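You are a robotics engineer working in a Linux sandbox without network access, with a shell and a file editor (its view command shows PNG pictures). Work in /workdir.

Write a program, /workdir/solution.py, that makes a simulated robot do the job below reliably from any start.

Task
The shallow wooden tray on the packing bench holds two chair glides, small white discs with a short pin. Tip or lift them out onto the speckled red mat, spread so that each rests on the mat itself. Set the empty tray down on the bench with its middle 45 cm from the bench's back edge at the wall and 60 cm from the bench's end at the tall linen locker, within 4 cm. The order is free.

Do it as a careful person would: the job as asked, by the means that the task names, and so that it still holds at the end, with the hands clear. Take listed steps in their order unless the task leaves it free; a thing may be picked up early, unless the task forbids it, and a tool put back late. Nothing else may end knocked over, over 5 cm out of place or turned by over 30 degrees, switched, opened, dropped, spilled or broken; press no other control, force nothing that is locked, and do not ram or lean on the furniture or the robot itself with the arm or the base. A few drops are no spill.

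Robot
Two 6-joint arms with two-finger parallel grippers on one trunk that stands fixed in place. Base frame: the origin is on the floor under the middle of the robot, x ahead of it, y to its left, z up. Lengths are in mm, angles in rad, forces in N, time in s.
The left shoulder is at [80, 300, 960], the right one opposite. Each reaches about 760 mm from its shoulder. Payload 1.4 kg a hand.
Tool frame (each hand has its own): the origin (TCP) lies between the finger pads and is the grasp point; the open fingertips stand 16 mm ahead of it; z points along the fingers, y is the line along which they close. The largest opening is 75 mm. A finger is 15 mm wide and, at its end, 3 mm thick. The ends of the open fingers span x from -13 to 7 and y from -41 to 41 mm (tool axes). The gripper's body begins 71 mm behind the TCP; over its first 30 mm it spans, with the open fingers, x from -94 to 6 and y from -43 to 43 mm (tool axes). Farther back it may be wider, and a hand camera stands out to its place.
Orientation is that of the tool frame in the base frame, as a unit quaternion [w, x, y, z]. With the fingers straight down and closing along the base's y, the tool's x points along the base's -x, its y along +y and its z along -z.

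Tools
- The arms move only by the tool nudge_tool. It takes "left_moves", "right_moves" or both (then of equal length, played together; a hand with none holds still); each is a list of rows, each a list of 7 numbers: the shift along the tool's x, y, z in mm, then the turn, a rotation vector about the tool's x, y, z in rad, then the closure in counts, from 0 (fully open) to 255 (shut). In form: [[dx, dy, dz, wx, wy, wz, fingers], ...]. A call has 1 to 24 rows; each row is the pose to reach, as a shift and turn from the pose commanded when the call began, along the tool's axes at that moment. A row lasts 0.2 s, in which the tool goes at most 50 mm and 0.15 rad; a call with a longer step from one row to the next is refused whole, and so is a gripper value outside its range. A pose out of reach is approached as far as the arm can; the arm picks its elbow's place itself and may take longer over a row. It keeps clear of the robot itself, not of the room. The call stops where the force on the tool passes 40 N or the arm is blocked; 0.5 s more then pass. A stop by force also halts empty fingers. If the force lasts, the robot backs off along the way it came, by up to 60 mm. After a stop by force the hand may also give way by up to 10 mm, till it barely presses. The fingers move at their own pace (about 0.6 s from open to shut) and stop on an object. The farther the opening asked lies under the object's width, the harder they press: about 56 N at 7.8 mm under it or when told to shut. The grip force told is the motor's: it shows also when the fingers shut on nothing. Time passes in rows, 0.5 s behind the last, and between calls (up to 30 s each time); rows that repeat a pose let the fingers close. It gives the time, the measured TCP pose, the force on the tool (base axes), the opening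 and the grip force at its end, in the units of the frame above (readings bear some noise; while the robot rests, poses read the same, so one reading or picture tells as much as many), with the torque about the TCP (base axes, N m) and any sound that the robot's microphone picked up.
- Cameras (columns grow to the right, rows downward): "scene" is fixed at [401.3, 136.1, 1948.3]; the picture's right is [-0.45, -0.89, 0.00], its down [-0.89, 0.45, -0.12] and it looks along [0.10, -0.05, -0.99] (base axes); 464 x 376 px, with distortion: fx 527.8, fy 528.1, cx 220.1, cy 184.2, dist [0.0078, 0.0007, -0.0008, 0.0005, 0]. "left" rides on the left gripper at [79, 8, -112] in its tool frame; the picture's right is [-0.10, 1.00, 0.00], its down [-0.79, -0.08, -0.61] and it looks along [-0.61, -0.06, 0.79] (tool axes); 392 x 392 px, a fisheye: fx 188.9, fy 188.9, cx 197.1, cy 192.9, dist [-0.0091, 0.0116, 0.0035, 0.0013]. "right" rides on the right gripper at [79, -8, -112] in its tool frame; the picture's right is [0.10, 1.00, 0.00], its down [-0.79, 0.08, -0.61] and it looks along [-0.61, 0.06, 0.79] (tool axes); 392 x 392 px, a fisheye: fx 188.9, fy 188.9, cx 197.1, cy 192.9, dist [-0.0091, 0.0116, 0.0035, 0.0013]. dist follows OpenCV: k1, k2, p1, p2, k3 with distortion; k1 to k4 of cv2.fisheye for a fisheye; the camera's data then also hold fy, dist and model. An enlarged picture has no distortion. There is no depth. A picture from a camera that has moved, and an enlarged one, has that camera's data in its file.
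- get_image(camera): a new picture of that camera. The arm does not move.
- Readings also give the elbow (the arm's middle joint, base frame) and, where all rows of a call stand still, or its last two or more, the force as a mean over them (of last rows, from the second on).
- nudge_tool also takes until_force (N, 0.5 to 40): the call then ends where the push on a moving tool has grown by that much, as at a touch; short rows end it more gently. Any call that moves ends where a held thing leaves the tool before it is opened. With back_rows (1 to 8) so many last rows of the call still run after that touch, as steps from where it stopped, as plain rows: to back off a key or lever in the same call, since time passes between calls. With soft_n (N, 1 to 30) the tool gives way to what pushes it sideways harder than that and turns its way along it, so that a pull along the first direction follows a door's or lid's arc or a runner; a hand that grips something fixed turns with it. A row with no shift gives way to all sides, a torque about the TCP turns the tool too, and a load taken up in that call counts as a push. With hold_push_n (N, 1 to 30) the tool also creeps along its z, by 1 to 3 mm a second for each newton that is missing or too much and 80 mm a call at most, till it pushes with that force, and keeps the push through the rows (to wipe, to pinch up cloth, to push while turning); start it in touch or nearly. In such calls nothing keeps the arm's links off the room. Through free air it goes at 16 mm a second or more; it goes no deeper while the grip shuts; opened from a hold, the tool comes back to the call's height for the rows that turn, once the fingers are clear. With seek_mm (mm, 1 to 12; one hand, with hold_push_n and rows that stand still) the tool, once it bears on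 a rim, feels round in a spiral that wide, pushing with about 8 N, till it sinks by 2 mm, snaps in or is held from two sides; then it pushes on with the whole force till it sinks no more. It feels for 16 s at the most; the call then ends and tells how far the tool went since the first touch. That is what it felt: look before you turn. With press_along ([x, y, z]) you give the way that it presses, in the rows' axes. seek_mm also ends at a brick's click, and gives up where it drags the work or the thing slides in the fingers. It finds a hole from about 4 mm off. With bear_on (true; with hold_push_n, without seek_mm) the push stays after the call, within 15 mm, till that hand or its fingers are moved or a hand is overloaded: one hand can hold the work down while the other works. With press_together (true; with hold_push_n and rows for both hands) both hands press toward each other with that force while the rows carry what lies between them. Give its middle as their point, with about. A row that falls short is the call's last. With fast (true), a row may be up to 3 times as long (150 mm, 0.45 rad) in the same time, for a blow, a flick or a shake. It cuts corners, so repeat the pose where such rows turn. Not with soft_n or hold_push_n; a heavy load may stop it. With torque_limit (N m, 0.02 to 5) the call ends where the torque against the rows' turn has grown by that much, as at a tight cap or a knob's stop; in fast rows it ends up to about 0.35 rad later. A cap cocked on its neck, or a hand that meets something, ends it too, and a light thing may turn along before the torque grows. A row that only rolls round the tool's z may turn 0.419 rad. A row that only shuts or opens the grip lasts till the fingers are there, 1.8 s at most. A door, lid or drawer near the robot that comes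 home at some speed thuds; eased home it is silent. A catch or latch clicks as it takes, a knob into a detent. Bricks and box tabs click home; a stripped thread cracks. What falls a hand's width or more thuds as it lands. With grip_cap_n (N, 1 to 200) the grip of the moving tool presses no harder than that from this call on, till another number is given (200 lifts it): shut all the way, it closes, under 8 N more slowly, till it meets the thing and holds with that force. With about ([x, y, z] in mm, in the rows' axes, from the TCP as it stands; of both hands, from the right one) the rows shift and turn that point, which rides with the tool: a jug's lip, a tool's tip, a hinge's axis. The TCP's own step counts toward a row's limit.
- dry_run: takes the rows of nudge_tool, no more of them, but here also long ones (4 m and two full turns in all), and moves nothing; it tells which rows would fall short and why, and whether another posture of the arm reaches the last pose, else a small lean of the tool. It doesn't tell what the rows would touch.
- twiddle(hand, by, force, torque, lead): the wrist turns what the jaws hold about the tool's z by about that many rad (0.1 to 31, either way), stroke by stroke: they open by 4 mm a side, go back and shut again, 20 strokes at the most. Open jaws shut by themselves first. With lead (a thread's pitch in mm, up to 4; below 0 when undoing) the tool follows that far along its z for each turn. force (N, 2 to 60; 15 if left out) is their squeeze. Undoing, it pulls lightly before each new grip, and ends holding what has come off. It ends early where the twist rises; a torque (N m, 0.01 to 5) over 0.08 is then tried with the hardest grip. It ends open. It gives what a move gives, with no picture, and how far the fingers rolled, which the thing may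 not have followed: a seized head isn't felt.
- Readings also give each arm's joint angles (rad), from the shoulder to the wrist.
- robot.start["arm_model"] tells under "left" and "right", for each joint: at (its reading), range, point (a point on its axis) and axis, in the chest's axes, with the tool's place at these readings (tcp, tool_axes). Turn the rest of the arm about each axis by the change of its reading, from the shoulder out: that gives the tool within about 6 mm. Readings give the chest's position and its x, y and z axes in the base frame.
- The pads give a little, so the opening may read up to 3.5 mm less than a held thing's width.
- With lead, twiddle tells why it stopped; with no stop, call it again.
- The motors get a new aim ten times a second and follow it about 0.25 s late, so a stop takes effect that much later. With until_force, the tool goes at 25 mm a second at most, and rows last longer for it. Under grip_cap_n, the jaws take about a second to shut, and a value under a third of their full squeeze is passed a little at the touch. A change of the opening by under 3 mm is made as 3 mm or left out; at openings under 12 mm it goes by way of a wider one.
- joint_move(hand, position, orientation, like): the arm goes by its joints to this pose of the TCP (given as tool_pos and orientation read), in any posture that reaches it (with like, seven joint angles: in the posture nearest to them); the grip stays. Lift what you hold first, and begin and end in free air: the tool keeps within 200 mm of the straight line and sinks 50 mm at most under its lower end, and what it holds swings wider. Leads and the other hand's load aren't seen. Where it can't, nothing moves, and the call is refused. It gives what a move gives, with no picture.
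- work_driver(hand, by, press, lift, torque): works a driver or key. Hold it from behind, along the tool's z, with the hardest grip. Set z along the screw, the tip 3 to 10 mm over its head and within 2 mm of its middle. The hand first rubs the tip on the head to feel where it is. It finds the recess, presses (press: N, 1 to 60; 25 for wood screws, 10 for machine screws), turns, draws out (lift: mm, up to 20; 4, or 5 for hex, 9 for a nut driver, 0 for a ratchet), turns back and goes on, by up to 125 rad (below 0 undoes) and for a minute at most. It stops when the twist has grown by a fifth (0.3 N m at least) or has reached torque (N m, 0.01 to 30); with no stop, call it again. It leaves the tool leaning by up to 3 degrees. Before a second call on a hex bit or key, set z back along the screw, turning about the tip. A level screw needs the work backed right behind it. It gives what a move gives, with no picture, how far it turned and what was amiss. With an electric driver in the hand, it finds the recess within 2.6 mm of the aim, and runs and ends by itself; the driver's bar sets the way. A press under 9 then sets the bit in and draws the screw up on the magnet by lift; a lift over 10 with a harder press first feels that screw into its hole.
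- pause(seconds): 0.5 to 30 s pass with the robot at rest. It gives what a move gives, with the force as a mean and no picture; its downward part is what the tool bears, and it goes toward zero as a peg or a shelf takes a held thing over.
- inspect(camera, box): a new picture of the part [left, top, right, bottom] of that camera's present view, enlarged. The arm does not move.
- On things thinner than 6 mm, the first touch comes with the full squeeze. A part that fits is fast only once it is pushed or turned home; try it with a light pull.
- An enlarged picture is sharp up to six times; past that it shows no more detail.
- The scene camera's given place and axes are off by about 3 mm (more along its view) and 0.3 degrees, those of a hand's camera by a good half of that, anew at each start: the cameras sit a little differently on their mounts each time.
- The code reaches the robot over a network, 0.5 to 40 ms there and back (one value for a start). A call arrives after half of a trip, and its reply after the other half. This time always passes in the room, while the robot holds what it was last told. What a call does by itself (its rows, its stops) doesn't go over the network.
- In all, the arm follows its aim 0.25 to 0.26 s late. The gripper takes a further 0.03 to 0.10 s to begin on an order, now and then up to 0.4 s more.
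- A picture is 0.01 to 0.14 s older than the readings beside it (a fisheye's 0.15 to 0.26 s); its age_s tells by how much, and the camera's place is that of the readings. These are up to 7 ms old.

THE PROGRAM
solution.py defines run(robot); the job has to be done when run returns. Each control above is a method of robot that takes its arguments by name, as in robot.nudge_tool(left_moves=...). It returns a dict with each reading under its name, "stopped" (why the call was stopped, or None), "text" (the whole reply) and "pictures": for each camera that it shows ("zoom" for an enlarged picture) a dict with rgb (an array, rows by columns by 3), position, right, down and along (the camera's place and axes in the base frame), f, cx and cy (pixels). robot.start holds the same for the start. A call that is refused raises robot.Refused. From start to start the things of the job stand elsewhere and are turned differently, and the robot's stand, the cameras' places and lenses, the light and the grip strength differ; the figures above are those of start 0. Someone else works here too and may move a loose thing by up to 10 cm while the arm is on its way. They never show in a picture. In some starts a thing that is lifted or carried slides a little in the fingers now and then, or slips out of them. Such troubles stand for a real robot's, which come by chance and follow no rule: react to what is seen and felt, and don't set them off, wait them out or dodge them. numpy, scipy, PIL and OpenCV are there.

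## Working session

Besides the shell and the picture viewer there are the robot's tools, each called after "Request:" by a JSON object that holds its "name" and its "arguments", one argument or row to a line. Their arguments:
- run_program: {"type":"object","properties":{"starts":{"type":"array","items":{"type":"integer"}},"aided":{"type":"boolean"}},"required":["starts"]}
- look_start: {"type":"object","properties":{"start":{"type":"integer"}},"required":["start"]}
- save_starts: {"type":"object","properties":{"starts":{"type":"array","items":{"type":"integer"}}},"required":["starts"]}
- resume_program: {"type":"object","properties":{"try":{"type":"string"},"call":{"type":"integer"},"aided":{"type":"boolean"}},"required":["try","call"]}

Start 0 reads:
clock: 0.0
left_tool_pos: [396.1, 302.9, 887.4]
left_orientation: [-0.001, -0.001, 1.0, 0.003]
left_wrist_force: [-0.5, -0.5, 0.8]
left_torque: [0.02, -0.02, 0.02]
left_width: 75.0
left_grip_force: 0.0
left_joint angles: [-0.005, 0.463, 0.0, 1.625, 1.056, 1.576, -0.003]
left_elbow: [198.1, 300.9, 1196.0]
right_tool_pos: [397.4, -299.3, 884.4]
right_orientation: [0.001, -0.006, 1.0, -0.004]
right_wrist_force: [0.3, -0.3, -0.2]
right_torque: [0.0, 0.02, 0.03]
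right_width: 75.0
right_grip_force: 0.2
right_joint angles: [0.005, 0.468, 0.0, 1.628, 1.044, 1.578, -0.007]
right_elbow: [199.0, -299.1, 1196.0]
chest position: [0.0, -0.0, 960.0]
chest axes: [[1.0, 0.0, 0.0], [0.0, 1.0, 0.0], [0.0, 0.0, 1.0]]
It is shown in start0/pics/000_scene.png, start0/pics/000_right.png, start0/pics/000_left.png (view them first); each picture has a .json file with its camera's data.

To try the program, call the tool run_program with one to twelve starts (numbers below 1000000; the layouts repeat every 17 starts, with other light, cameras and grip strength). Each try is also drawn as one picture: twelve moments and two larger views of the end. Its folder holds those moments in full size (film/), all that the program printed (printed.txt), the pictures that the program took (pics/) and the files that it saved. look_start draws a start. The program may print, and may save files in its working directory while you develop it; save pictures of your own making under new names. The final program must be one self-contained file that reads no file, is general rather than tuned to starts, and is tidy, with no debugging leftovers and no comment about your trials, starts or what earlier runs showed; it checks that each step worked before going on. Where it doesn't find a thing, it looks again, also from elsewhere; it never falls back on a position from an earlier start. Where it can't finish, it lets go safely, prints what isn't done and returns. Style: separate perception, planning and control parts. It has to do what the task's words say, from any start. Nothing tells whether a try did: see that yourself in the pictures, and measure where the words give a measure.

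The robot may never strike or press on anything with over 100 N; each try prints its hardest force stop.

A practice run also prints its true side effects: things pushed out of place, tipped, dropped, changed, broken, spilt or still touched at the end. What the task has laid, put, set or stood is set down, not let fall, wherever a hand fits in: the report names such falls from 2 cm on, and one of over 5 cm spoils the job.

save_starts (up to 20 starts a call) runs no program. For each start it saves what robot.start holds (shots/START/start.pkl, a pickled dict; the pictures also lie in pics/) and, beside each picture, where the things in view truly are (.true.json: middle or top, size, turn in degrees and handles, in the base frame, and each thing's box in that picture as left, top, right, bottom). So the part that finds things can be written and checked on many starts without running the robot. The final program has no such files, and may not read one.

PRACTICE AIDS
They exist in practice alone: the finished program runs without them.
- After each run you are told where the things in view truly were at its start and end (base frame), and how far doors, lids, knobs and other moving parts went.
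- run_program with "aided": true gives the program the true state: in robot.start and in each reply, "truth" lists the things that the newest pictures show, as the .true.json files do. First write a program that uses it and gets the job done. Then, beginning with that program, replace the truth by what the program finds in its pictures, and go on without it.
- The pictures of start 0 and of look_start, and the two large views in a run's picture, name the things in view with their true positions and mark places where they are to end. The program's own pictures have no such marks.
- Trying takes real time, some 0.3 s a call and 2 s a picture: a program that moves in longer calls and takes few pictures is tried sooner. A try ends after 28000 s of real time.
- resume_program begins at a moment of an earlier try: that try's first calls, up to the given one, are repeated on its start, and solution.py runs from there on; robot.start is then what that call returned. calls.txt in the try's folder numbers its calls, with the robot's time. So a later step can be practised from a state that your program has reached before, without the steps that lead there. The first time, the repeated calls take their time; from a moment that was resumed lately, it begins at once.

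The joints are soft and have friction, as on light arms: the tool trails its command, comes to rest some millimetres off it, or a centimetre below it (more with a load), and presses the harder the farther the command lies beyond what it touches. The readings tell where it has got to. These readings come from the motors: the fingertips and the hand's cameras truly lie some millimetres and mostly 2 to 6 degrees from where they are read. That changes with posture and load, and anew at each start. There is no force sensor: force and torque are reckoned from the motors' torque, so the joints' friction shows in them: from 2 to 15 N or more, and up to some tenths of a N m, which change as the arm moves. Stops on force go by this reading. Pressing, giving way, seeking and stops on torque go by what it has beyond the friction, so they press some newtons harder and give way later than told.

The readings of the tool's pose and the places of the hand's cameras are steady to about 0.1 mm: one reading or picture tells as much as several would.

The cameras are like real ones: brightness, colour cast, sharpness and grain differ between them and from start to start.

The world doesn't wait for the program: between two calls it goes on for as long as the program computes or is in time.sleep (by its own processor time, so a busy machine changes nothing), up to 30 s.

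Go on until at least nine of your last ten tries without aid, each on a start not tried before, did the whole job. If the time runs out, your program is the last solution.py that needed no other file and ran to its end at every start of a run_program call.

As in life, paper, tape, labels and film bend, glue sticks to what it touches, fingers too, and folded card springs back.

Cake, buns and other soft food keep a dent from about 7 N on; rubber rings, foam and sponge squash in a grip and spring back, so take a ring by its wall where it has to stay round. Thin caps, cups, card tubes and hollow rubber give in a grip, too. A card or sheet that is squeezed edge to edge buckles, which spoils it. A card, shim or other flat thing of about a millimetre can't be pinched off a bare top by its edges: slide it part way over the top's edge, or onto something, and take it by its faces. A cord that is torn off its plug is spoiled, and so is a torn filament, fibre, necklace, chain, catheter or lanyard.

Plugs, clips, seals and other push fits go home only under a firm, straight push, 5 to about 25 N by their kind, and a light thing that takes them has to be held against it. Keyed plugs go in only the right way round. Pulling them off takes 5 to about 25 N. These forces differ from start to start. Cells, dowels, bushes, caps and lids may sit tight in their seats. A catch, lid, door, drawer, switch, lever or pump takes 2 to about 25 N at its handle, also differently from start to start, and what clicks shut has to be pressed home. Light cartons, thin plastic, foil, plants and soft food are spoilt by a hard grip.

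```bash
cd /workdir; ls -laR . | head -50; for f in start0/pics/*.json; do echo $f; cat $f; echo; done; nproc; python3 -V
```

```text
.:
total 16
drwxr-xr-x  4 agent agent 4096 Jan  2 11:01 .
drwxr-xr-x 22 root  root  4096 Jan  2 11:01 ..
drwxr-xr-x  2 agent agent 4096 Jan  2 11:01 pics
drwxr-xr-x  3 agent agent 4096 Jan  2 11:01 start0

./pics:
total 8
drwxr-xr-x 2 agent agent 4096 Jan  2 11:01 .
drwxr-xr-x 4 agent agent 4096 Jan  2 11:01 ..

./start0:
total 12
drwxr-xr-x 3 agent agent 4096 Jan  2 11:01 .
drwxr-xr-x 4 agent agent 4096 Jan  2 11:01 ..
drwxr-xr-x 2 agent agent 4096 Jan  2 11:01 pics

./start0/pics:
total 728
drwxr-xr-x 2 agent agent   4096 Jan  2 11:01 .
drwxr-xr-x 3 agent agent   4096 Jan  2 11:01 ..
-rw-r--r-- 1 agent agent    271 Jan  1  1970 000_left.json
-rw-r--r-- 1 agent agent 253847 Jan  1  1970 000_left.png
-rw-r--r-- 1 agent agent    273 Jan  1  1970 000_right.json
-rw-r--r-- 1 agent agent 189744 Jan  1  1970 000_right.png
-rw-r--r-- 1 agent agent    275 Jan  1  1970 000_scene.json
-rw-r--r-- 1 agent agent 277788 Jan  1  1970 000_scene.png
start0/pics/000_left.json
{"position": [316.8, 308.9, 999.5], "right": [0.0971, 0.9953, 0.0065], "down": [0.787, -0.0808, 0.6116], "along": [0.6092, -0.0543, -0.7912], "f": 188.9, "cx": 197.1, "cy": 192.9, "fy": 188.9, "dist": [-0.0091, 0.0116, 0.0035, 0.0013], "model": "fisheye", "age_s": 0.208}
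start0/pics/000_right.json
{"position": [318.0, -307.1, 994.6], "right": [-0.1089, 0.9941, -0.0073], "down": [0.7846, 0.0904, 0.6135], "along": [0.6105, 0.0611, -0.7897], "f": 188.9, "cx": 197.1, "cy": 192.9, "fy": 188.9, "dist": [-0.0091, 0.0116, 0.0035, 0.0013], "model": "fisheye", "age_s": 0.213}
start0/pics/000_scene.json
{"position": [401.3, 136.1, 1948.3], "right": [-0.4532, -0.8914, 0.0], "down": [-0.8853, 0.4501, -0.1168], "along": [0.1041, -0.0529, -0.9932], "f": 527.8, "cx": 220.1, "cy": 184.2, "fy": 528.1, "dist": [0.0078, 0.0007, -0.0008, 0.0005, 0], "model": "radial", "age_s": 0.069}
2
Python 3.13.15
```

View /workdir/start0/pics/000_scene.png

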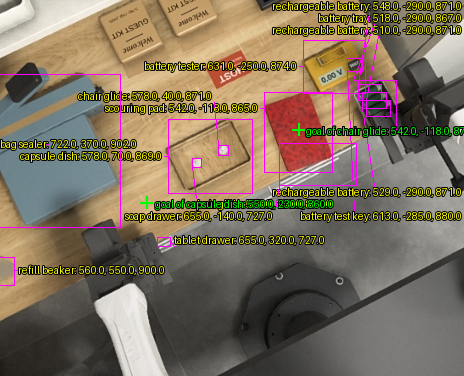

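View /workdir/start0/pics/000_left.png

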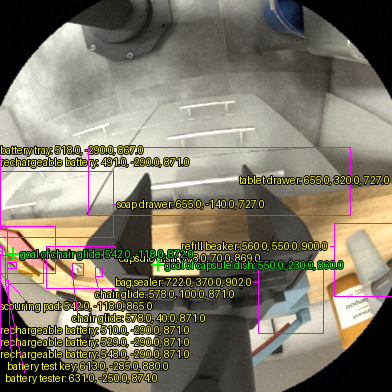

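View /workdir/start0/pics/000_right.png

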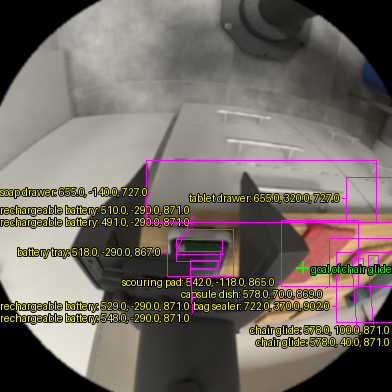

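Request:
{"name": "save_starts", "arguments": {
  "starts": [0,1,2,3,4,5,6,7,8,9,10,11,12,13,14,15,16]
}}

```text
shots/0: start.pkl, pics/000_scene.true.json, pics/000_right.true.json, pics/000_left.true.json
shots/1: start.pkl, pics/000_scene.true.json, pics/000_right.true.json, pics/000_left.true.json
shots/2: start.pkl, pics/000_scene.true.json, pics/000_right.true.json, pics/000_left.true.json
shots/3: start.pkl, pics/000_scene.true.json, pics/000_right.true.json, pics/000_left.true.json
shots/4: start.pkl, pics/000_scene.true.json, pics/000_right.true.json, pics/000_left.true.json
shots/5: start.pkl, pics/000_scene.true.json, pics/000_right.true.json, pics/000_left.true.json
shots/6: start.pkl, pics/000_scene.true.json, pics/000_right.true.json, pics/000_left.true.json
shots/7: start.pkl, pics/000_scene.true.json, pics/000_right.true.json, pics/000_left.true.json
shots/8: start.pkl, pics/000_scene.true.json, pics/000_right.true.json, pics/000_left.true.json
shots/9: start.pkl, pics/000_scene.true.json, pics/000_right.true.json, pics/000_left.true.json
shots/10: start.pkl, pics/000_scene.true.json, pics/000_right.true.json, pics/000_left.true.json
shots/11: start.pkl, pics/000_scene.true.json, pics/000_right.true.json, pics/000_left.true.json
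shots/12: start.pkl, pics/000_scene.true.json, pics/000_right.true.json, pics/000_left.true.json
shots/13: start.pkl, pics/000_scene.true.json, pics/000_right.true.json, pics/000_left.true.json
shots/14: start.pkl, pics/000_scene.true.json, pics/000_right.true.json, pics/000_left.true.json
shots/15: start.pkl, pics/000_scene.true.json, pics/000_right.true.json, pics/000_left.true.json
shots/16: start.pkl, pics/000_scene.true.json, pics/000_right.true.json, pics/000_left.true.json
```

```bash
cd /workdir; ls -la shots/0 shots/0/pics; cat shots/0/pics/000_scene.true.json; python3 -c "
import pickle,pprint
d=pickle.load(open('shots/0/start.pkl','rb'))
for k,v in d.items():
    if k=='pictures':
        for c,p in v.items():
            print(c,{a:(b if a!='rgb' else (b.shape,b.dtype)) for a,b in p.items()})
    else: print(k,':',v)
"
```

```text
shots/0:
total 1432
drwxr-xr-x  3 agent agent    4096 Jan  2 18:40 .
drwxr-xr-x 19 agent agent    4096 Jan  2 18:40 ..
drwxr-xr-x  2 agent agent    4096 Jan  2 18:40 pics
-rw-r--r--  1 agent agent 1450352 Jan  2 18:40 start.pkl

shots/0/pics:
total 696
drwxr-xr-x 2 agent agent   4096 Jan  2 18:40 .
drwxr-xr-x 3 agent agent   4096 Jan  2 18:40 ..
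-rw-r--r-- 1 agent agent    271 Jan  1  1970 000_left.json
-rw-r--r-- 1 agent agent 244455 Jan  1  1970 000_left.png
-rw-r--r-- 1 agent agent   2829 Jan  1  1970 000_left.true.json
-rw-r--r-- 1 agent agent    273 Jan  1  1970 000_right.json
-rw-r--r-- 1 agent agent 174739 Jan  1  1970 000_right.png
-rw-r--r-- 1 agent agent   2762 Jan  1  1970 000_right.true.json
-rw-r--r-- 1 agent agent    275 Jan  1  1970 000_scene.json
-rw-r--r-- 1 agent agent 257400 Jan  1  1970 000_scene.png
-rw-r--r-- 1 agent agent   2810 Jan  1  1970 000_scene.true.json
{"time_s": 0.0, "things": [{"name": "chair glide", "centre": [578.0, 100.0, 871.0], "size": [20.0, 20.0, 15.0], "yaw": 90.0, "tilt": 0, "foot_top_z": [864.0, 879.0], "box": [192, 158, 201, 167]}, {"name": "scouring pad", "centre": [542.0, -118.0, 865.0], "size": [150.0, 100.0, 9.0], "yaw": 172.0, "tilt": 0, "foot_top_z": [860.0, 869.0], "box": [264, 92, 332, 172]}, {"name": "chair glide", "centre": [578.0, 40.0, 871.0], "size": [20.0, 20.0, 15.0], "yaw": 90.0, "tilt": 0, "foot_top_z": [864.0, 879.0], "box": [218, 145, 228, 155]}, {"name": "capsule dish", "centre": [578.0, 70.0, 869.0], "size": [150.0, 100.0, 18.0], "yaw": 90.0, "tilt": 0, "foot_top_z": [860.0, 878.0], "box": [168, 119, 252, 193]}, {"name": "packing bench", "top": [570.0, 100.0, 860.0], "size": [840.0, 170.0], "yaw": -90.0}, {"name": "rechargeable battery", "centre": [491.0, -290.0, 871.0], "size": [50.0, 14.0, 14.0], "yaw": -90.0, "tilt": 15, "foot_top_z": [862.0, 879.0]}, {"name": "rechargeable battery", "centre": [510.0, -290.0, 871.0], "size": [50.0, 14.0, 14.0], "yaw": -90.0, "tilt": 15, "foot_top_z": [862.0, 879.0], "box": [366, 100, 390, 116]}, {"name": "battery tray", "centre": [518.0, -290.0, 867.0], "size": [70.0, 90.0, 14.0], "yaw": -90.0, "tilt": 0, "foot_top_z":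 [860.0, 874.0], "box": [353, 80, 396, 130]}, {"name": "rechargeable battery", "centre": [529.0, -290.0, 871.0], "size": [50.0, 14.0, 14.0], "yaw": -90.0, "tilt": 15, "foot_top_z": [862.0, 879.0], "box": [362, 92, 386, 108]}, {"name": "rechargeable battery", "centre": [548.0, -290.0, 871.0], "size": [50.0, 14.0, 14.0], "yaw": -90.0, "tilt": 15, "foot_top_z": [862.0, 879.0], "box": [358, 84, 381, 100]}, {"name": "battery test key", "centre": [613.0, -285.0, 880.0], "handles": [[613.0, -285.0, 882.0]], "moves": "slides", "axis": [0.0, 0.0, -1.0], "now": -0.0, "shut_open": [0.0, 2.0], "box": [347, 58, 362, 71]}, {"name": "battery tester", "centre": [631.0, -250.0, 874.0], "size": [110.0, 75.0, 29.0], "yaw": -90.0, "tilt": 0, "foot_top_z": [860.0, 889.0], "box": [303, 40, 365, 93]}, {"name": "refill beaker", "centre": [560.0, 550.0, 900.0], "size": [52.0, 51.0, 80.0], "yaw": -90.0, "tilt": 0, "foot_top_z": [860.0, 940.0], "box": [-24, 257, 14, 285]}, {"name": "tablet drawer", "centre": [655.0, 320.0, 727.0], "handles": [[467.0, 320.0, 790.0]], "moves": "slides", "axis": [-1.0, 0.0, 0.0], "now": 0.0, "shut_open": [0.0, 330.0], "box": [157, 237, 170, 246]}, {"name": "soap drawer", "centre": [655.0, -140.0, 727.0], "handles": [[467.0, -140.0, 790.0]], "moves": "slides", "axis": [-1.0, 0.0, 0.0], "now": -0.0, "shut_open": [0.0, 330.0], "box": [279, 143, 356, 185]}, {"name": "bag sealer", "centre": [722.0, 370.0, 902.0], "size": [300.0, 225.0, 85.0], "yaw": -90.0, "tilt": 0, "foot_top_z": [860.0, 945.0], "box": [-24, 74, 120, 227]}]}stopped : None
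text : clock: 0.0
left_tool_pos: [396.1, 302.9, 887.4]
left_orientation: [-0.001, -0.001, 1.0, 0.003]
left_wrist_force: [-0.5, -0.5, 0.8]
left_torque: [0.02, -0.02, 0.02]
left_width: 75.0
left_grip_force: 0.0
left_joint angles: [-0.005, 0.463, 0.0, 1.625, 1.056, 1.576, -0.003]
left_elbow: [198.1, 300.9, 1196.0]
right_tool_pos: [397.4, -299.3, 884.4]
right_orientation: [0.001, -0.006, 1.0, -0.004]
right_wrist_force: [0.3, -0.3, -0.2]
right_torque: [0.0, 0.02, 0.03]
right_width: 75.0
right_grip_force: 0.2
right_joint angles: [0.005, 0.468, 0.0, 1.628, 1.044, 1.578, -0.007]
right_elbow: [199.0, -299.1, 1196.0]
chest position: [0.0, -0.0, 960.0]
chest axes: [[1.0, 0.0, 0.0], [0.0, 1.0, 0.0], [0.0, 0.0, 1.0]]
clock : 0.0
left_tool_pos : [396.1, 302.9, 887.4]
left_orientation : [-0.001, -0.001, 1.0, 0.003]
left_wrist_force : [-0.5, -0.5, 0.8]
left_torque : [0.02, -0.02, 0.02]
left_width : 75.0
left_grip_force : 0.0
left_joint angles : [-0.005, 0.463, 0.0, 1.625, 1.056, 1.576, -0.003]
left_elbow : [198.1, 300.9, 1196.0]
right_tool_pos : [397.4, -299.3, 884.4]
right_orientation : [0.001, -0.006, 1.0, -0.004]
right_wrist_force : [0.3, -0.3, -0.2]
right_torque : [0.0, 0.02, 0.03]
right_width : 75.0
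right_grip_force : 0.2
right_joint angles : [0.005, 0.468, 0.0, 1.628, 1.044, 1.578, -0.007]
right_elbow : [199.0, -299.1, 1196.0]
chest position : [0.0, -0.0, 960.0]
chest axes : [[1.0, 0.0, 0.0], [0.0, 1.0, 0.0], [0.0, 0.0, 1.0]]
scene {'position': array([ 401.3,  136.1, 1948.3]), 'right': array([-0.4532, -0.8914,  0.    ]), 'down': array([-0.8853,  0.4501, -0.1168]), 'along': array([ 0.1041, -0.0529, -0.9932]), 'f': 527.8, 'cx': 220.1, 'cy': 184.2, 'fy': 528.1, 'dist': array([ 0.0078,  0.0007, -0.0008,  0.0005,  0.    ]), 'model': 'radial', 'age_s': 0.069, 'rgb': ((376, 464, 3), dtype('uint8'))}
right {'position': array([ 318. , -307.1,  994.6]), 'right': array([-0.1089,  0.9941, -0.0073]), 'down': array([0.7846, 0.0904, 0.6135]), 'along': array([ 0.6105,  0.0611, -0.7897]), 'f': 188.9, 'cx': 197.1, 'cy': 192.9, 'fy': 188.9, 'dist': array([-0.0091,  0.0116,  0.0035,  0.0013]), 'model': 'fisheye', 'age_s': 0.213, 'rgb': ((392, 392, 3), dtype('uint8'))}
left {'position': array([316.8, 308.9, 999.5]), 'right': array([0.0971, 0.9953, 0.0065]), 'down': array([ 0.787 , -0.0808,  0.6116]), 'along': array([ 0.6092, -0.0543, -0.7912]), 'f': 188.9, 'cx': 197.1, 'cy': 192.9, 'fy': 188.9, 'dist': array([-0.0091,  0.0116,  0.0035,  0.0013]), 'model': 'fisheye', 'age_s': 0.208, 'rgb': ((392, 392, 3), dtype('uint8'))}
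arm_model : {'left': {'at': [-0.00524, 0.46234, 0.0, 1.62403, 1.0561, 1.57673, -0.00384], 'range': [[-2.58309, 3.01942], [-1.53589, 2.05949], [0.0, 0.0], [0.03491, 3.05433], [-1.53589, 1.53589], [0.03491, 3.10669], [-2.05949, 2.05949]], 'point': [[60.0, 300.0, -40.9], [80.0, 300.1, 0.0], [80.0, 300.1, 0.0], [197.7, 300.7, 236.3], [440.5, 302.0, 167.7], [479.9, 302.2, 93.7], [440.4, 302.2, 58.4]], 'axis': [[0.0, 0.0, -1.0], [-0.0052, 1.0, 0.0], [0.0, 0.0, 0.0], [-0.0052, 1.0, 0.0], [-0.0052, 1.0, 0.0], [1.0, 0.0052, -0.0009], [0.001, -0.0059, 1.0]], 'slides': [False, False, False, False, False, False, False], 'tcp': [396.2, 302.9, -72.6], 'tool_axes': [[-1.0, -0.0014, 0.001], [-0.0014, 1.0, 0.0059], [-0.001, 0.0059, -1.0]]}, 'right': {'at': [0.00593, 0.46722, 0.0, 1.62874, 1.04441, 1.5783, -0.00611], 'range': [[-2.58309, 3.01942], [-1.53589, 2.05949], [0.0, 0.0], [0.03491, 3.05433], [-1.53589, 1.53589], [0.03491, 3.10669], [-2.05949, 2.05949]], 'point': [[60.0, -300.0, -40.9], [80.0, -299.9, 0.0], [80.0, -299.9, 0.0], [198.9, -299.2, 235.7], [441.0, -297.7, 164.8], [480.6, -297.5, 90.8], [441.1, -298.0, 55.5]], 'axis': [[0.0, 0.0, 1.0], [-0.0059, 1.0, 0.0], [0.0, 0.0, 0.0], [-0.0059, 1.0, 0.0], [-0.0059, 1.0, 0.0], [-1.0, -0.0059, -0.0012], [0.0013, -0.0075, -1.0]], 'slides': [False, False, False, False, False, False, False], 'tcp': [397.3, -299.5, -75.6], 'tool_axes': [[-0.9999, -0.012, -0.0012], [-0.012, 0.9999, -0.0075], [0.0013, -0.0075, -1.0]]}}
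```

```bash
cd /workdir; mkdir -p view; python3 -c "
import pickle,cv2,numpy as np
ims=[]
for s in range(17):
    d=pickle.load(open(f'shots/{s}/start.pkl','rb'))
    im=d['pictures']['scene']['rgb'][:,:,::-1].copy()
    print(s,im.shape,d['pictures']['scene']['position'],d['pictures']['scene']['along'],d['pictures']['scene']['f'],d['left_tool_pos'],d['right_tool_pos'])
    cv2.putText(im,str(s),(5,20),0,0.7,(0,255,0),2)
    c=np.zeros((400,500,3),np.uint8); h,w=im.shape[:2]; c[:min(h,400),:min(w,500)]=im[:400,:500]
    ims.append(c)
ims.append(ims[0]*0)
for k in range(2):
    a=ims[9*k:9*k+9]
    cv2.imwrite(f'view/all{k}.png',np.vstack([np.hstack(a[3*i:3*i+3]) for i in range(3)]))
"
```

```text
0 (376, 464, 3) [ 401.3  136.1 1948.3] [ 0.1041 -0.0529 -0.9932] 527.8 [396.1, 302.9, 887.4] [397.4, -299.3, 884.4]
1 (376, 464, 3) [ 264.4 -184.6 1877.5] [ 0.2648  0.2567 -0.9295] 528.7 [229.6, 151.2, 1034.1] [397.7, -299.1, 884.5]
2 (376, 464, 3) [ 163.  -418.  1689.8] [ 0.3279  0.5673 -0.7554] 528.7 [396.7, 301.1, 884.6] [396.3, -300.0, 883.9]
3 (376, 464, 3) [ 545.1   43.  1946.2] [-0.0273  0.0323 -0.9991] 468.7 [397.3, 297.2, 884.7] [397.8, -299.4, 884.4]
4 (376, 464, 3) [ 261.1 -411.2 1751. ] [ 0.3327  0.4746 -0.8149] 528.7 [397.4, 300.4, 885.2] [397.5, -299.4, 884.4]
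5 (376, 464, 3) [ 285.2 -425.5 1753.3] [ 0.2428  0.4876 -0.8386] 506.5 [397.2, 299.2, 885.2] [399.1, -303.3, 884.3]
6 (376, 464, 3) [ 373.4 -476.  1728.1] [ 0.1974  0.5642 -0.8017] 487.8 [212.9, 498.1, 1033.7] [396.9, -299.8, 884.3]
7 (376, 464, 3) [ 373.6 -569.1 1604.3] [ 0.1397  0.7571 -0.6382] 528.7 [206.9, 503.1, 1033.5] [397.8, -299.4, 884.3]
8 (376, 464, 3) [ 158.6 -442.  1706.5] [ 0.3965  0.506  -0.766 ] 528.7 [397.2, 301.6, 884.9] [398.7, -299.7, 884.5]
9 (376, 464, 3) [ -29.1  533.3 1728.7] [ 0.5121 -0.482  -0.7109] 528.7 [210.4, 500.7, 1033.8] [398.5, -302.5, 884.3]
10 (376, 464, 3) [ 456.1 -757.5 1272.6] [ 0.0937  0.9412 -0.3246] 528.7 [397.9, 299.7, 885.6] [397.1, -303.0, 884.6]
11 (376, 464, 3) [ 727.5  859.7 1500. ] [-0.2315 -0.7378 -0.6341] 450.6 [223.7, 490.5, 1033.8] [397.4, -299.8, 884.3]
12 (376, 464, 3) [ 262.8  -89.6 1906.5] [ 0.244   0.1424 -0.9593] 500.8 [210.2, 501.0, 1033.5] [396.7, -303.4, 884.2]
13 (376, 464, 3) [ 295.9 -406.5 1743.8] [ 0.2836  0.495  -0.8213] 527.8 [265.7, 203.5, 1034.2] [397.9, -300.7, 884.1]
14 (376, 464, 3) [ 667.4  283.8 1929.7] [-0.1943 -0.1325 -0.972 ] 508.8 [397.1, 299.7, 885.2] [398.3, -300.6, 884.4]
15 (376, 464, 3) [ 438.6 -547.2 1637.8] [ 0.0626  0.7475 -0.6613] 528.7 [397.3, 297.7, 884.8] [399.0, -302.9, 884.5]
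16 (376, 464, 3) [ 625.9   99.4 1935.3] [-0.161  -0.0077 -0.9869] 473.7 [392.9, 301.2, 891.1] [396.1, -303.0, 884.2]
```

View /workdir/view/all0.png

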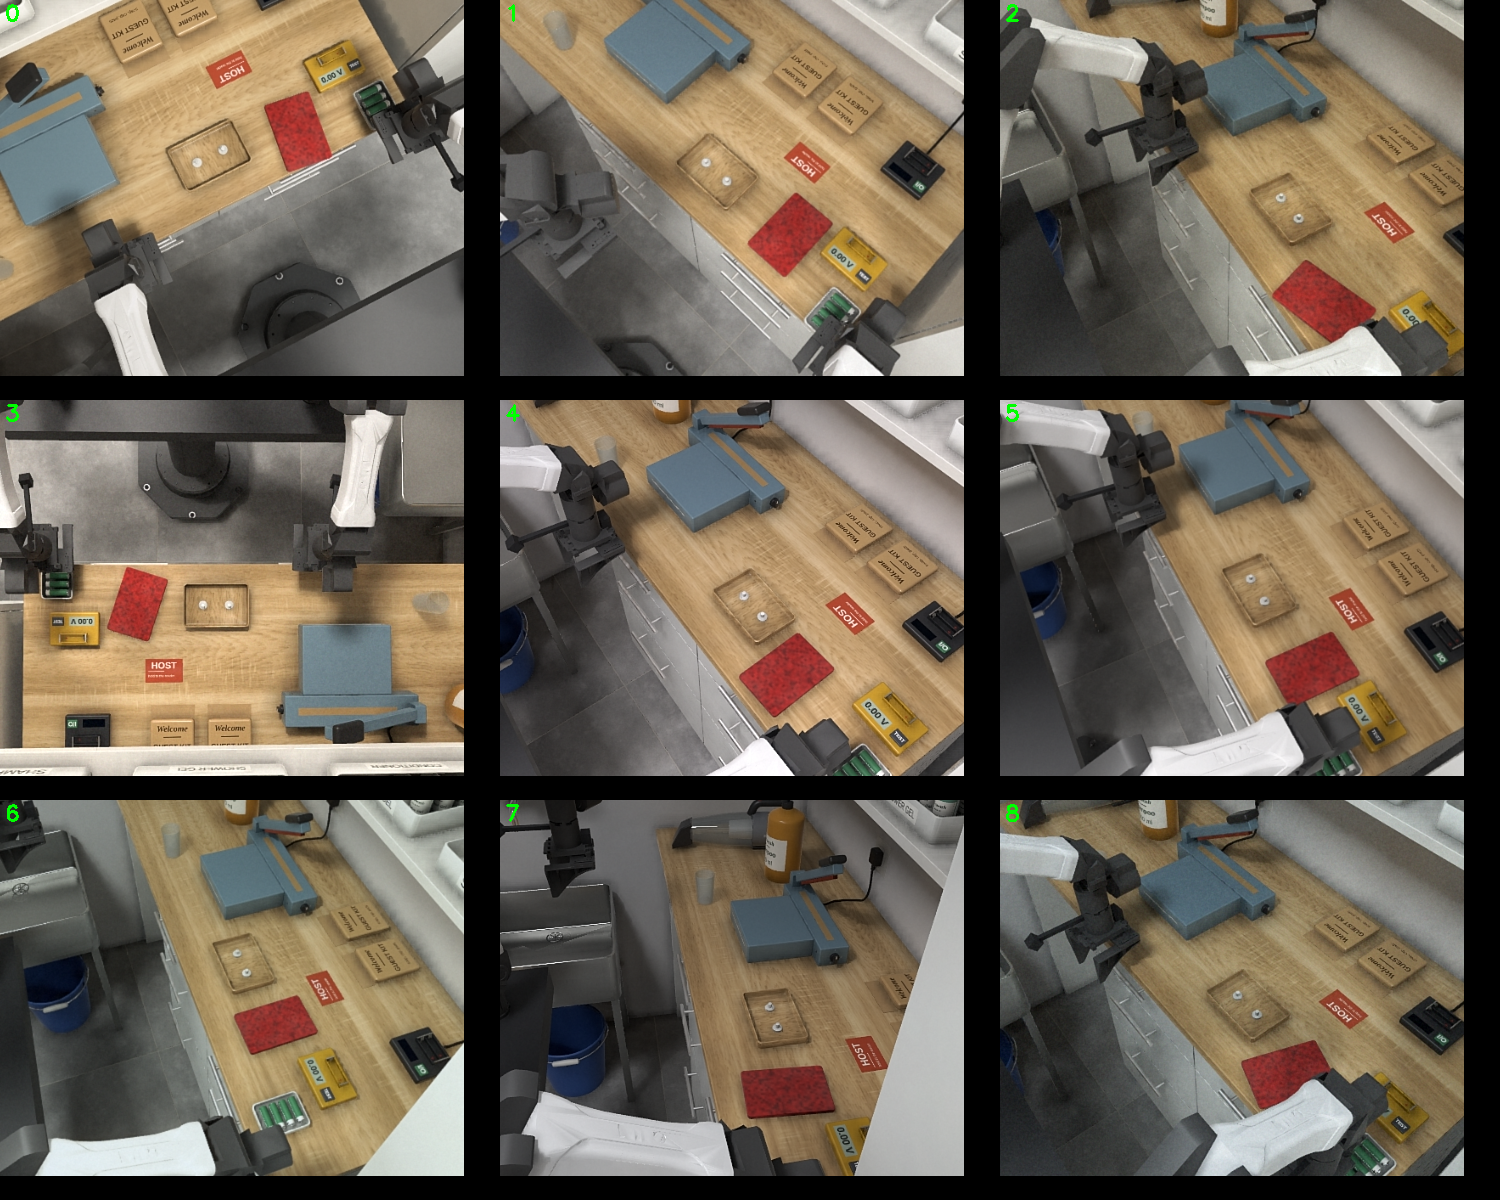

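View /workdir/view/all1.png

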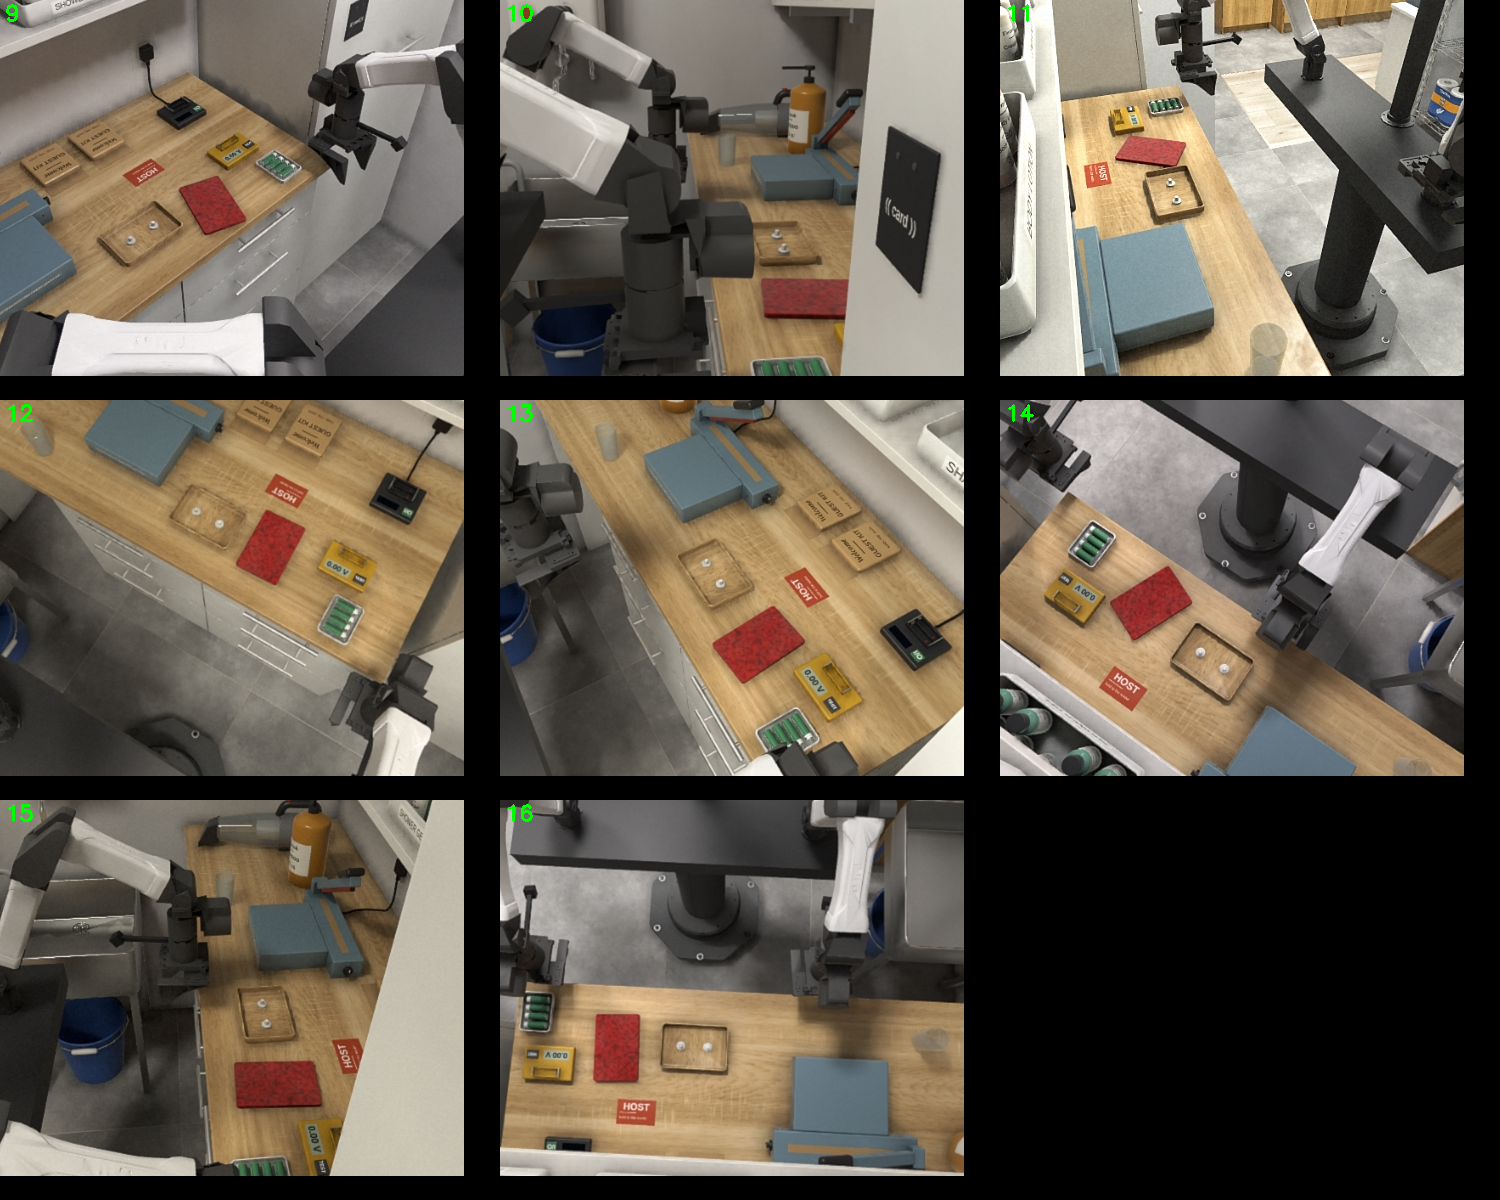

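```bash
cd /workdir; python3 -c "
import json
for s in range(17):
    print('---',s)
    seen={}
    for c in ['scene','left','right']:
        for t in json.load(open(f'shots/{s}/pics/000_{c}.true.json'))['things']:
            seen[(t['name'],tuple(t.get('centre',t.get('top'))))]=t
    for (n,c),t in sorted(seen.items()):
        if 'rechargeable' in n or 'test key' in n: continue
        print('  ',n,[int(x) for x in c],t.get('size'),t.get('yaw'),t.get('tilt') or '',t.get('foot_top_z',''))
" > view/truth.txt; head -150 view/truth.txt
```

```text
--- 0
   bag sealer [722, 370, 902] [300.0, 225.0, 85.0] -90.0  [860.0, 945.0]
   battery tester [631, -250, 874] [110.0, 75.0, 29.0] -90.0  [860.0, 889.0]
   battery tray [518, -290, 867] [70.0, 90.0, 14.0] -90.0  [860.0, 874.0]
   capsule dish [578, 70, 869] [150.0, 100.0, 18.0] 90.0  [860.0, 878.0]
   chair glide [578, 40, 871] [20.0, 20.0, 15.0] 90.0  [864.0, 879.0]
   chair glide [578, 100, 871] [20.0, 20.0, 15.0] 90.0  [864.0, 879.0]
   packing bench [570, 100, 860] [840.0, 170.0] -90.0  
   refill beaker [560, 550, 900] [52.0, 51.0, 80.0] -90.0  [860.0, 940.0]
   scouring pad [542, -118, 865] [150.0, 100.0, 9.0] 172.0  [860.0, 869.0]
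   soap drawer [655, -140, 727] None None  
   tablet drawer [655, 320, 727] None None  
--- 1
   battery tester [623, -200, 874] [110.0, 75.0, 29.0] -90.0  [860.0, 889.0]
   battery tray [510, -240, 867] [70.0, 90.0, 14.0] -90.0  [860.0, 874.0]
   capsule dish [570, 120, 869] [150.0, 100.0, 18.0] 90.0  [860.0, 878.0]
   chair glide [570, 90, 871] [20.0, 20.0, 15.0] 90.0  [864.0, 879.0]
   chair glide [570, 150, 871] [20.0, 20.0, 15.0] 90.0  [864.0, 879.0]
   charge key [828, -202, 880] None None  
   host's key card [720, 0, 861] [86.0, 54.0, 1.0] 90.0  [860.0, 861.0]
   linen locker door [568, -660, 955] None None  
   packing bench [570, 150, 860] [840.0, 170.0] -90.0  
   scouring pad [577, -78, 865] [150.0, 100.0, 9.0] 1.0  [860.0, 869.0]
   soap drawer [655, -90, 727] None None  
--- 2
   bag sealer [722, 420, 902] [300.0, 225.0, 85.0] -90.0  [860.0, 945.0]
   battery tester [653, -243, 874] [110.0, 75.0, 29.0] -90.0  [860.0, 889.0]
   battery tray [540, -283, 867] [70.0, 90.0, 14.0] -90.0  [860.0, 874.0]
   capsule dish [600, 77, 869] [150.0, 100.0, 18.0] 90.0  [860.0, 878.0]
   chair glide [600, 47, 871] [20.0, 20.0, 15.0] 90.0  [864.0, 879.0]
   chair glide [600, 107, 871] [20.0, 20.0, 15.0] 90.0  [864.0, 879.0]
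   packing bench [570, 150, 860] [840.0, 170.0] -90.0  
   refill beaker [560, 600, 900] [52.0, 51.0, 80.0] -90.0  [860.0, 940.0]
   scouring pad [533, -120, 864] [150.0, 100.0, 9.0] 107.0  [860.0, 869.0]
   tablet drawer [655, 370, 727] None None  
   tester contact spring [672, -219, 884] None None  
--- 3
   bag sealer [722, 370, 902] [300.0, 225.0, 85.0] -90.0  [860.0, 945.0]
   battery tester [618, -250, 874] [110.0, 75.0, 29.0] -90.0  [860.0, 889.0]
   battery tray [505, -290, 867] [70.0, 90.0, 14.0] -90.0  [860.0, 874.0]
   capsule dish [565, 70, 869] [150.0, 100.0, 18.0] 90.0  [860.0, 878.0]
   chair glide [565, 40, 871] [20.0, 20.0, 15.0] 90.0  [864.0, 879.0]
   chair glide [565, 100, 871] [20.0, 20.0, 15.0] 90.0  [864.0, 879.0]
   packing bench [570, 100, 860] [840.0, 170.0] -90.0  
   refill beaker [560, 550, 900] [52.0, 51.0, 80.0] -90.0  [860.0, 940.0]
   scouring pad [562, -110, 865] [150.0, 100.0, 9.0] -18.0  [860.0, 869.0]
   soap drawer [655, -140, 727] None None  
   tablet drawer [655, 320, 727] None None  
--- 4
   bag sealer [772, 370, 902] [300.0, 225.0, 85.0] -90.0  [860.0, 945.0]
   battery tester [703, -291, 874] [110.0, 75.0, 29.0] -90.0  [860.0, 889.0]
   battery tray [590, -331, 867] [70.0, 90.0, 14.0] -90.0  [860.0, 874.0]
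   capsule dish [650, 29, 869] [150.0, 100.0, 18.0] 90.0  [860.0, 878.0]
   chair glide [650, -1, 871] [20.0, 20.0, 15.0] 90.0  [864.0, 879.0]
   chair glide [650, 59, 871] [20.0, 20.0, 15.0] 90.0  [864.0, 879.0]
   packing bench [620, 100, 860] [840.0, 170.0] -90.0  
   refill beaker [610, 550, 900] [52.0, 51.0, 80.0] -90.0  [860.0, 940.0]
   scouring pad [613, -122, 865] [150.0, 100.0, 9.0] -177.0  [860.0, 869.0]
   soap drawer [705, -140, 727] None None  
   tablet drawer [705, 320, 727] None None  
--- 5
   bag sealer [722, 370, 902] [300.0, 225.0, 85.0] -90.0  [860.0, 945.0]
   battery tester [653, -282, 874] [110.0, 75.0, 29.0] -90.0  [860.0, 889.0]
   battery tray [540, -322, 867] [70.0, 90.0, 14.0] -90.0  [860.0, 874.0]
   capsule dish [600, 38, 869] [150.0, 100.0, 18.0] 90.0  [860.0, 878.0]
   chair glide [600, 8, 871] [20.0, 20.0, 15.0] 90.0  [864.0, 879.0]
   chair glide [600, 68, 871] [20.0, 20.0, 15.0] 90.0  [864.0, 879.0]
   packing bench [570, 100, 860] [840.0, 170.0] -90.0  
   refill beaker [560, 550, 900] [52.0, 51.0, 80.0] -90.0  [860.0, 940.0]
   scouring pad [609, -158, 865] [150.0, 100.0, 9.0] 179.0  [860.0, 869.0]
   soap drawer [655, -140, 727] None None  
   tablet drawer [655, 320, 727] None None  
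--- 6
   battery tester [703, -153, 874] [110.0, 75.0, 29.0] -90.0  [860.0, 889.0]
   battery tray [590, -193, 867] [70.0, 90.0, 14.0] -90.0  [860.0, 874.0]
   capsule dish [650, 167, 869] [150.0, 100.0, 18.0] 90.0  [860.0, 878.0]
   chair glide [650, 137, 871] [20.0, 20.0, 15.0] 90.0  [864.0, 879.0]
   chair glide [650, 197, 871] [20.0, 20.0, 15.0] 90.0  [864.0, 879.0]
   linen locker door [618, -660, 955] None None  
   packing bench [620, 150, 860] [840.0, 170.0] -90.0  
   refill beaker [610, 600, 900] [52.0, 51.0, 80.0] -90.0  [860.0, 940.0]
   scouring pad [659, -6, 865] [150.0, 100.0, 9.0] -179.0  [860.0, 869.0]
   soap drawer [705, -90, 727] None None  
--- 7
   battery tester [674, -150, 874] [110.0, 75.0, 29.0] -90.0  [860.0, 889.0]
   battery tray [561, -190, 867] [70.0, 90.0, 14.0] -90.0  [860.0, 874.0]
   capsule dish [621, 170, 869] [150.0, 100.0, 18.0] 90.0  [860.0, 878.0]
   chair glide [621, 140, 871] [20.0, 20.0, 15.0] 90.0  [864.0, 879.0]
   chair glide [621, 200, 871] [20.0, 20.0, 15.0] 90.0  [864.0, 879.0]
   linen locker door [568, -610, 955] None None  
   packing bench [570, 200, 860] [840.0, 170.0] -90.0  
   refill beaker [560, 650, 900] [52.0, 51.0, 80.0] -90.0  [860.0, 940.0]
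   scouring pad [596, -12, 865] [150.0, 100.0, 9.0] -5.0  [860.0, 869.0]
   soap drawer [655, -40, 727] None None  
   tester contact spring [693, -126, 884] None None  
--- 8
   bag sealer [722, 370, 902] [300.0, 225.0, 85.0] -90.0  [860.0, 945.0]
   battery tester [653, -282, 874] [110.0, 75.0, 29.0] -90.0  [860.0, 889.0]
   battery tray [540, -322, 867] [70.0, 90.0, 14.0] -90.0  [860.0, 874.0]
   capsule dish [600, 38, 869] [150.0, 100.0, 18.0] 90.0  [860.0, 878.0]
   chair glide [600, 8, 871] [20.0, 20.0, 15.0] 90.0  [864.0, 879.0]
   chair glide [600, 68, 871] [20.0, 20.0, 15.0] 90.0  [864.0, 879.0]
   packing bench [570, 100, 860] [840.0, 170.0] -90.0  
   refill beaker [560, 550, 900] [52.0, 51.0, 80.0] -90.0  [860.0, 940.0]
   scouring pad [562, -126, 865] [150.0, 100.0, 9.0] 161.0  [860.0, 869.0]
   soap drawer [655, -140, 727] None None  
   tablet drawer [655, 320, 727] None None  
--- 9
   battery tester [653, -162, 874] [110.0, 75.0, 29.0] -90.0  [860.0, 889.0]
   battery tray [540, -202, 867] [70.0, 90.0, 14.0] -90.0  [860.0, 874.0]
   capsule dish [600, 158, 869] [150.0, 100.0, 18.0] 90.0  [860.0, 878.0]
   chair glide [600, 128, 871] [20.0, 20.0, 15.0] 90.0  [864.0, 879.0]
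   chair glide [600, 188, 871] [20.0, 20.0, 15.0] 90.0  [864.0, 879.0]
   charge key [828, -202, 880] None None  
   linen locker door [568, -660, 955] None None  
   packing bench [570, 150, 860] [840.0, 170.0] -90.0  
   scouring pad [562, -7, 865] [150.0, 100.0, 9.0] -18.0  [860.0, 869.0]
   soap drawer [655, -90, 727] None None  
--- 10
   bag sealer [772, 420, 902] [300.0, 225.0, 85.0] -90.0  [860.0, 945.0]
   battery tester [703, -233, 874] [110.0, 75.0, 29.0] -90.0  [860.0, 889.0]
   battery tray [590, -273, 867] [70.0, 90.0, 14.0] -90.0  [860.0, 874.0]
   capsule dish [650, 87, 869] [150.0, 100.0, 18.0] 90.0  [860.0, 878.0]
   chair glide [650, 57, 871] [20.0, 20.0, 15.0] 90.0  [864.0, 879.0]
   chair glide [650, 117, 871] [20.0, 20.0, 15.0] 90.0  [864.0, 879.0]
   packing bench [620, 150, 860] [840.0, 170.0] -90.0  
   refill beaker [610, 600, 900] [52.0, 51.0, 80.0] -90.0  [860.0, 940.0]
   scouring pad [662, -95, 865] [150.0, 100.0, 9.0] 173.0  [860.0, 869.0]
   soap drawer [705, -90, 727] None None  
   tablet drawer [705, 370, 727] None None  
--- 11
   battery tester [653, -197, 874] [110.0, 75.0, 29.0] -90.0  [860.0, 889.0]
   battery tray [540, -237, 867] [70.0, 90.0, 14.0] -90.0  [860.0, 874.0]
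   capsule dish [600, 123, 869] [150.0, 100.0, 18.0] 90.0  [860.0, 878.0]
   chair glide [600, 93, 871] [20.0, 20.0, 15.0] 90.0  [864.0, 879.0]
   chair glide [600, 153, 871] [20.0, 20.0, 15.0] 90.0  [864.0, 879.0]
   packing bench [570, 100, 860] [840.0, 170.0] -90.0  
   refill beaker [560, 550, 900] [52.0, 51.0, 80.0] -90.0  [860.0, 940.0]
   scouring pad [616, -45, 865] [150.0, 100.0, 9.0] -29.0  [860.0, 869.0]
   soap drawer [655, -140, 727] None None  
--- 12
   battery tester [703, -144, 874] [110.0, 75.0, 29.0] -90.0  [860.0, 889.0]
   battery tray [590, -184, 867] [70.0, 90.0, 14.0] -90.0  [860.0, 874.0]
   capsule dish [650, 176, 869] [150.0, 100.0, 18.0] 90.0  [860.0, 878.0]
   chair glide [650, 146, 871] [20.0, 20.0, 15.0] 90.0  [864.0, 879.0]
   chair glide [650, 206, 871] [20.0, 20.0, 15.0] 90.0  [864.0, 879.0]
   linen locker door [618, -660, 955] None None  
   packing bench [620, 150, 860] [840.0, 170.0] -90.0  
   refill beaker [610, 600, 900] [52.0, 51.0, 80.0] -90.0  [860.0, 940.0]
   scouring pad [661, 21, 865] [150.0, 100.0, 9.0] -178.0  [860.0, 869.0]
```

```bash
cd /workdir; tail -n +150 view/truth.txt; python3 -c "
import pickle,cv2,numpy as np
ims=[]
for s in [0,1,6,9]:
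    d=pickle.load(open(f'shots/{s}/start.pkl','rb'))
    row=[cv2.resize(d['pictures'][c]['rgb'][:,:,::-1],None,fx=1,fy=1) for c in ['left','right']]
    ims.append(np.hstack(row))
cv2.imwrite('view/hands.png',np.vstack([np.hstack(ims[:2]),np.hstack(ims[2:])]))
"
```

```text
   scouring pad [661, 21, 865] [150.0, 100.0, 9.0] -178.0  [860.0, 869.0]
   soap drawer [705, -90, 727] None None  
--- 13
   battery tester [653, -165, 874] [110.0, 75.0, 29.0] -90.0  [860.0, 889.0]
   battery tray [540, -205, 867] [70.0, 90.0, 14.0] -90.0  [860.0, 874.0]
   capsule dish [600, 155, 869] [150.0, 100.0, 18.0] 90.0  [860.0, 878.0]
   chair glide [600, 125, 871] [20.0, 20.0, 15.0] 90.0  [864.0, 879.0]
   chair glide [600, 185, 871] [20.0, 20.0, 15.0] 90.0  [864.0, 879.0]
   charge key [828, -202, 880] None None  
   linen locker door [568, -660, 955] None None  
   packing bench [570, 150, 860] [840.0, 170.0] -90.0  
   scouring pad [595, -28, 865] [150.0, 100.0, 9.0] 5.0  [860.0, 869.0]
   soap drawer [655, -90, 727] None None  
--- 14
   bag sealer [722, 470, 902] [300.0, 225.0, 85.0] -90.0  [860.0, 945.0]
   battery tester [653, -103, 874] [110.0, 75.0, 29.0] -90.0  [860.0, 889.0]
   battery tray [540, -143, 867] [70.0, 90.0, 14.0] -90.0  [860.0, 874.0]
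   capsule dish [600, 217, 869] [150.0, 100.0, 18.0] 90.0  [860.0, 878.0]
   chair glide [600, 187, 871] [20.0, 20.0, 15.0] 90.0  [864.0, 879.0]
   chair glide [600, 247, 871] [20.0, 20.0, 15.0] 90.0  [864.0, 879.0]
   linen locker door [568, -610, 955] None None  
   packing bench [570, 200, 860] [840.0, 170.0] -90.0  
   refill beaker [560, 650, 900] [52.0, 51.0, 80.0] -90.0  [860.0, 940.0]
   scouring pad [572, 39, 865] [150.0, 100.0, 9.0] -22.0  [860.0, 869.0]
   tablet drawer [655, 420, 727] None None  
--- 15
   bag sealer [722, 470, 902] [300.0, 225.0, 85.0] -90.0  [860.0, 945.0]
   battery tester [653, -103, 874] [110.0, 75.0, 29.0] -90.0  [860.0, 889.0]
   battery tray [540, -143, 867] [70.0, 90.0, 14.0] -90.0  [860.0, 874.0]
   capsule dish [600, 217, 869] [150.0, 100.0, 18.0] 90.0  [860.0, 878.0]
   chair glide [600, 187, 871] [20.0, 20.0, 15.0] 90.0  [864.0, 879.0]
   chair glide [600, 247, 871] [20.0, 20.0, 15.0] 90.0  [864.0, 879.0]
   linen locker door [568, -610, 955] None None  
   packing bench [570, 200, 860] [840.0, 170.0] -90.0  
   scouring pad [595, 40, 865] [150.0, 100.0, 9.0] 176.0  [860.0, 869.0]
   tablet drawer [655, 420, 727] None None  
   tester contact spring [672, -79, 884] None None  
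--- 16
   bag sealer [722, 370, 902] [300.0, 225.0, 85.0] -90.0  [860.0, 945.0]
   battery tester [653, -280, 874] [110.0, 75.0, 29.0] -90.0  [860.0, 889.0]
   battery tray [540, -320, 867] [70.0, 90.0, 14.0] -90.0  [860.0, 874.0]
   capsule dish [600, 40, 869] [150.0, 100.0, 18.0] 90.0  [860.0, 878.0]
   chair glide [600, 10, 871] [20.0, 20.0, 15.0] 90.0  [864.0, 879.0]
   chair glide [600, 70, 871] [20.0, 20.0, 15.0] 90.0  [864.0, 879.0]
   packing bench [570, 100, 860] [840.0, 170.0] -90.0  
   refill beaker [560, 550, 900] [52.0, 51.0, 80.0] -90.0  [860.0, 940.0]
   scouring pad [610, -134, 865] [150.0, 100.0, 9.0] -177.0  [860.0, 869.0]
   soap drawer [655, -140, 727] None None  
   tablet drawer [655, 320, 727] None None  
```

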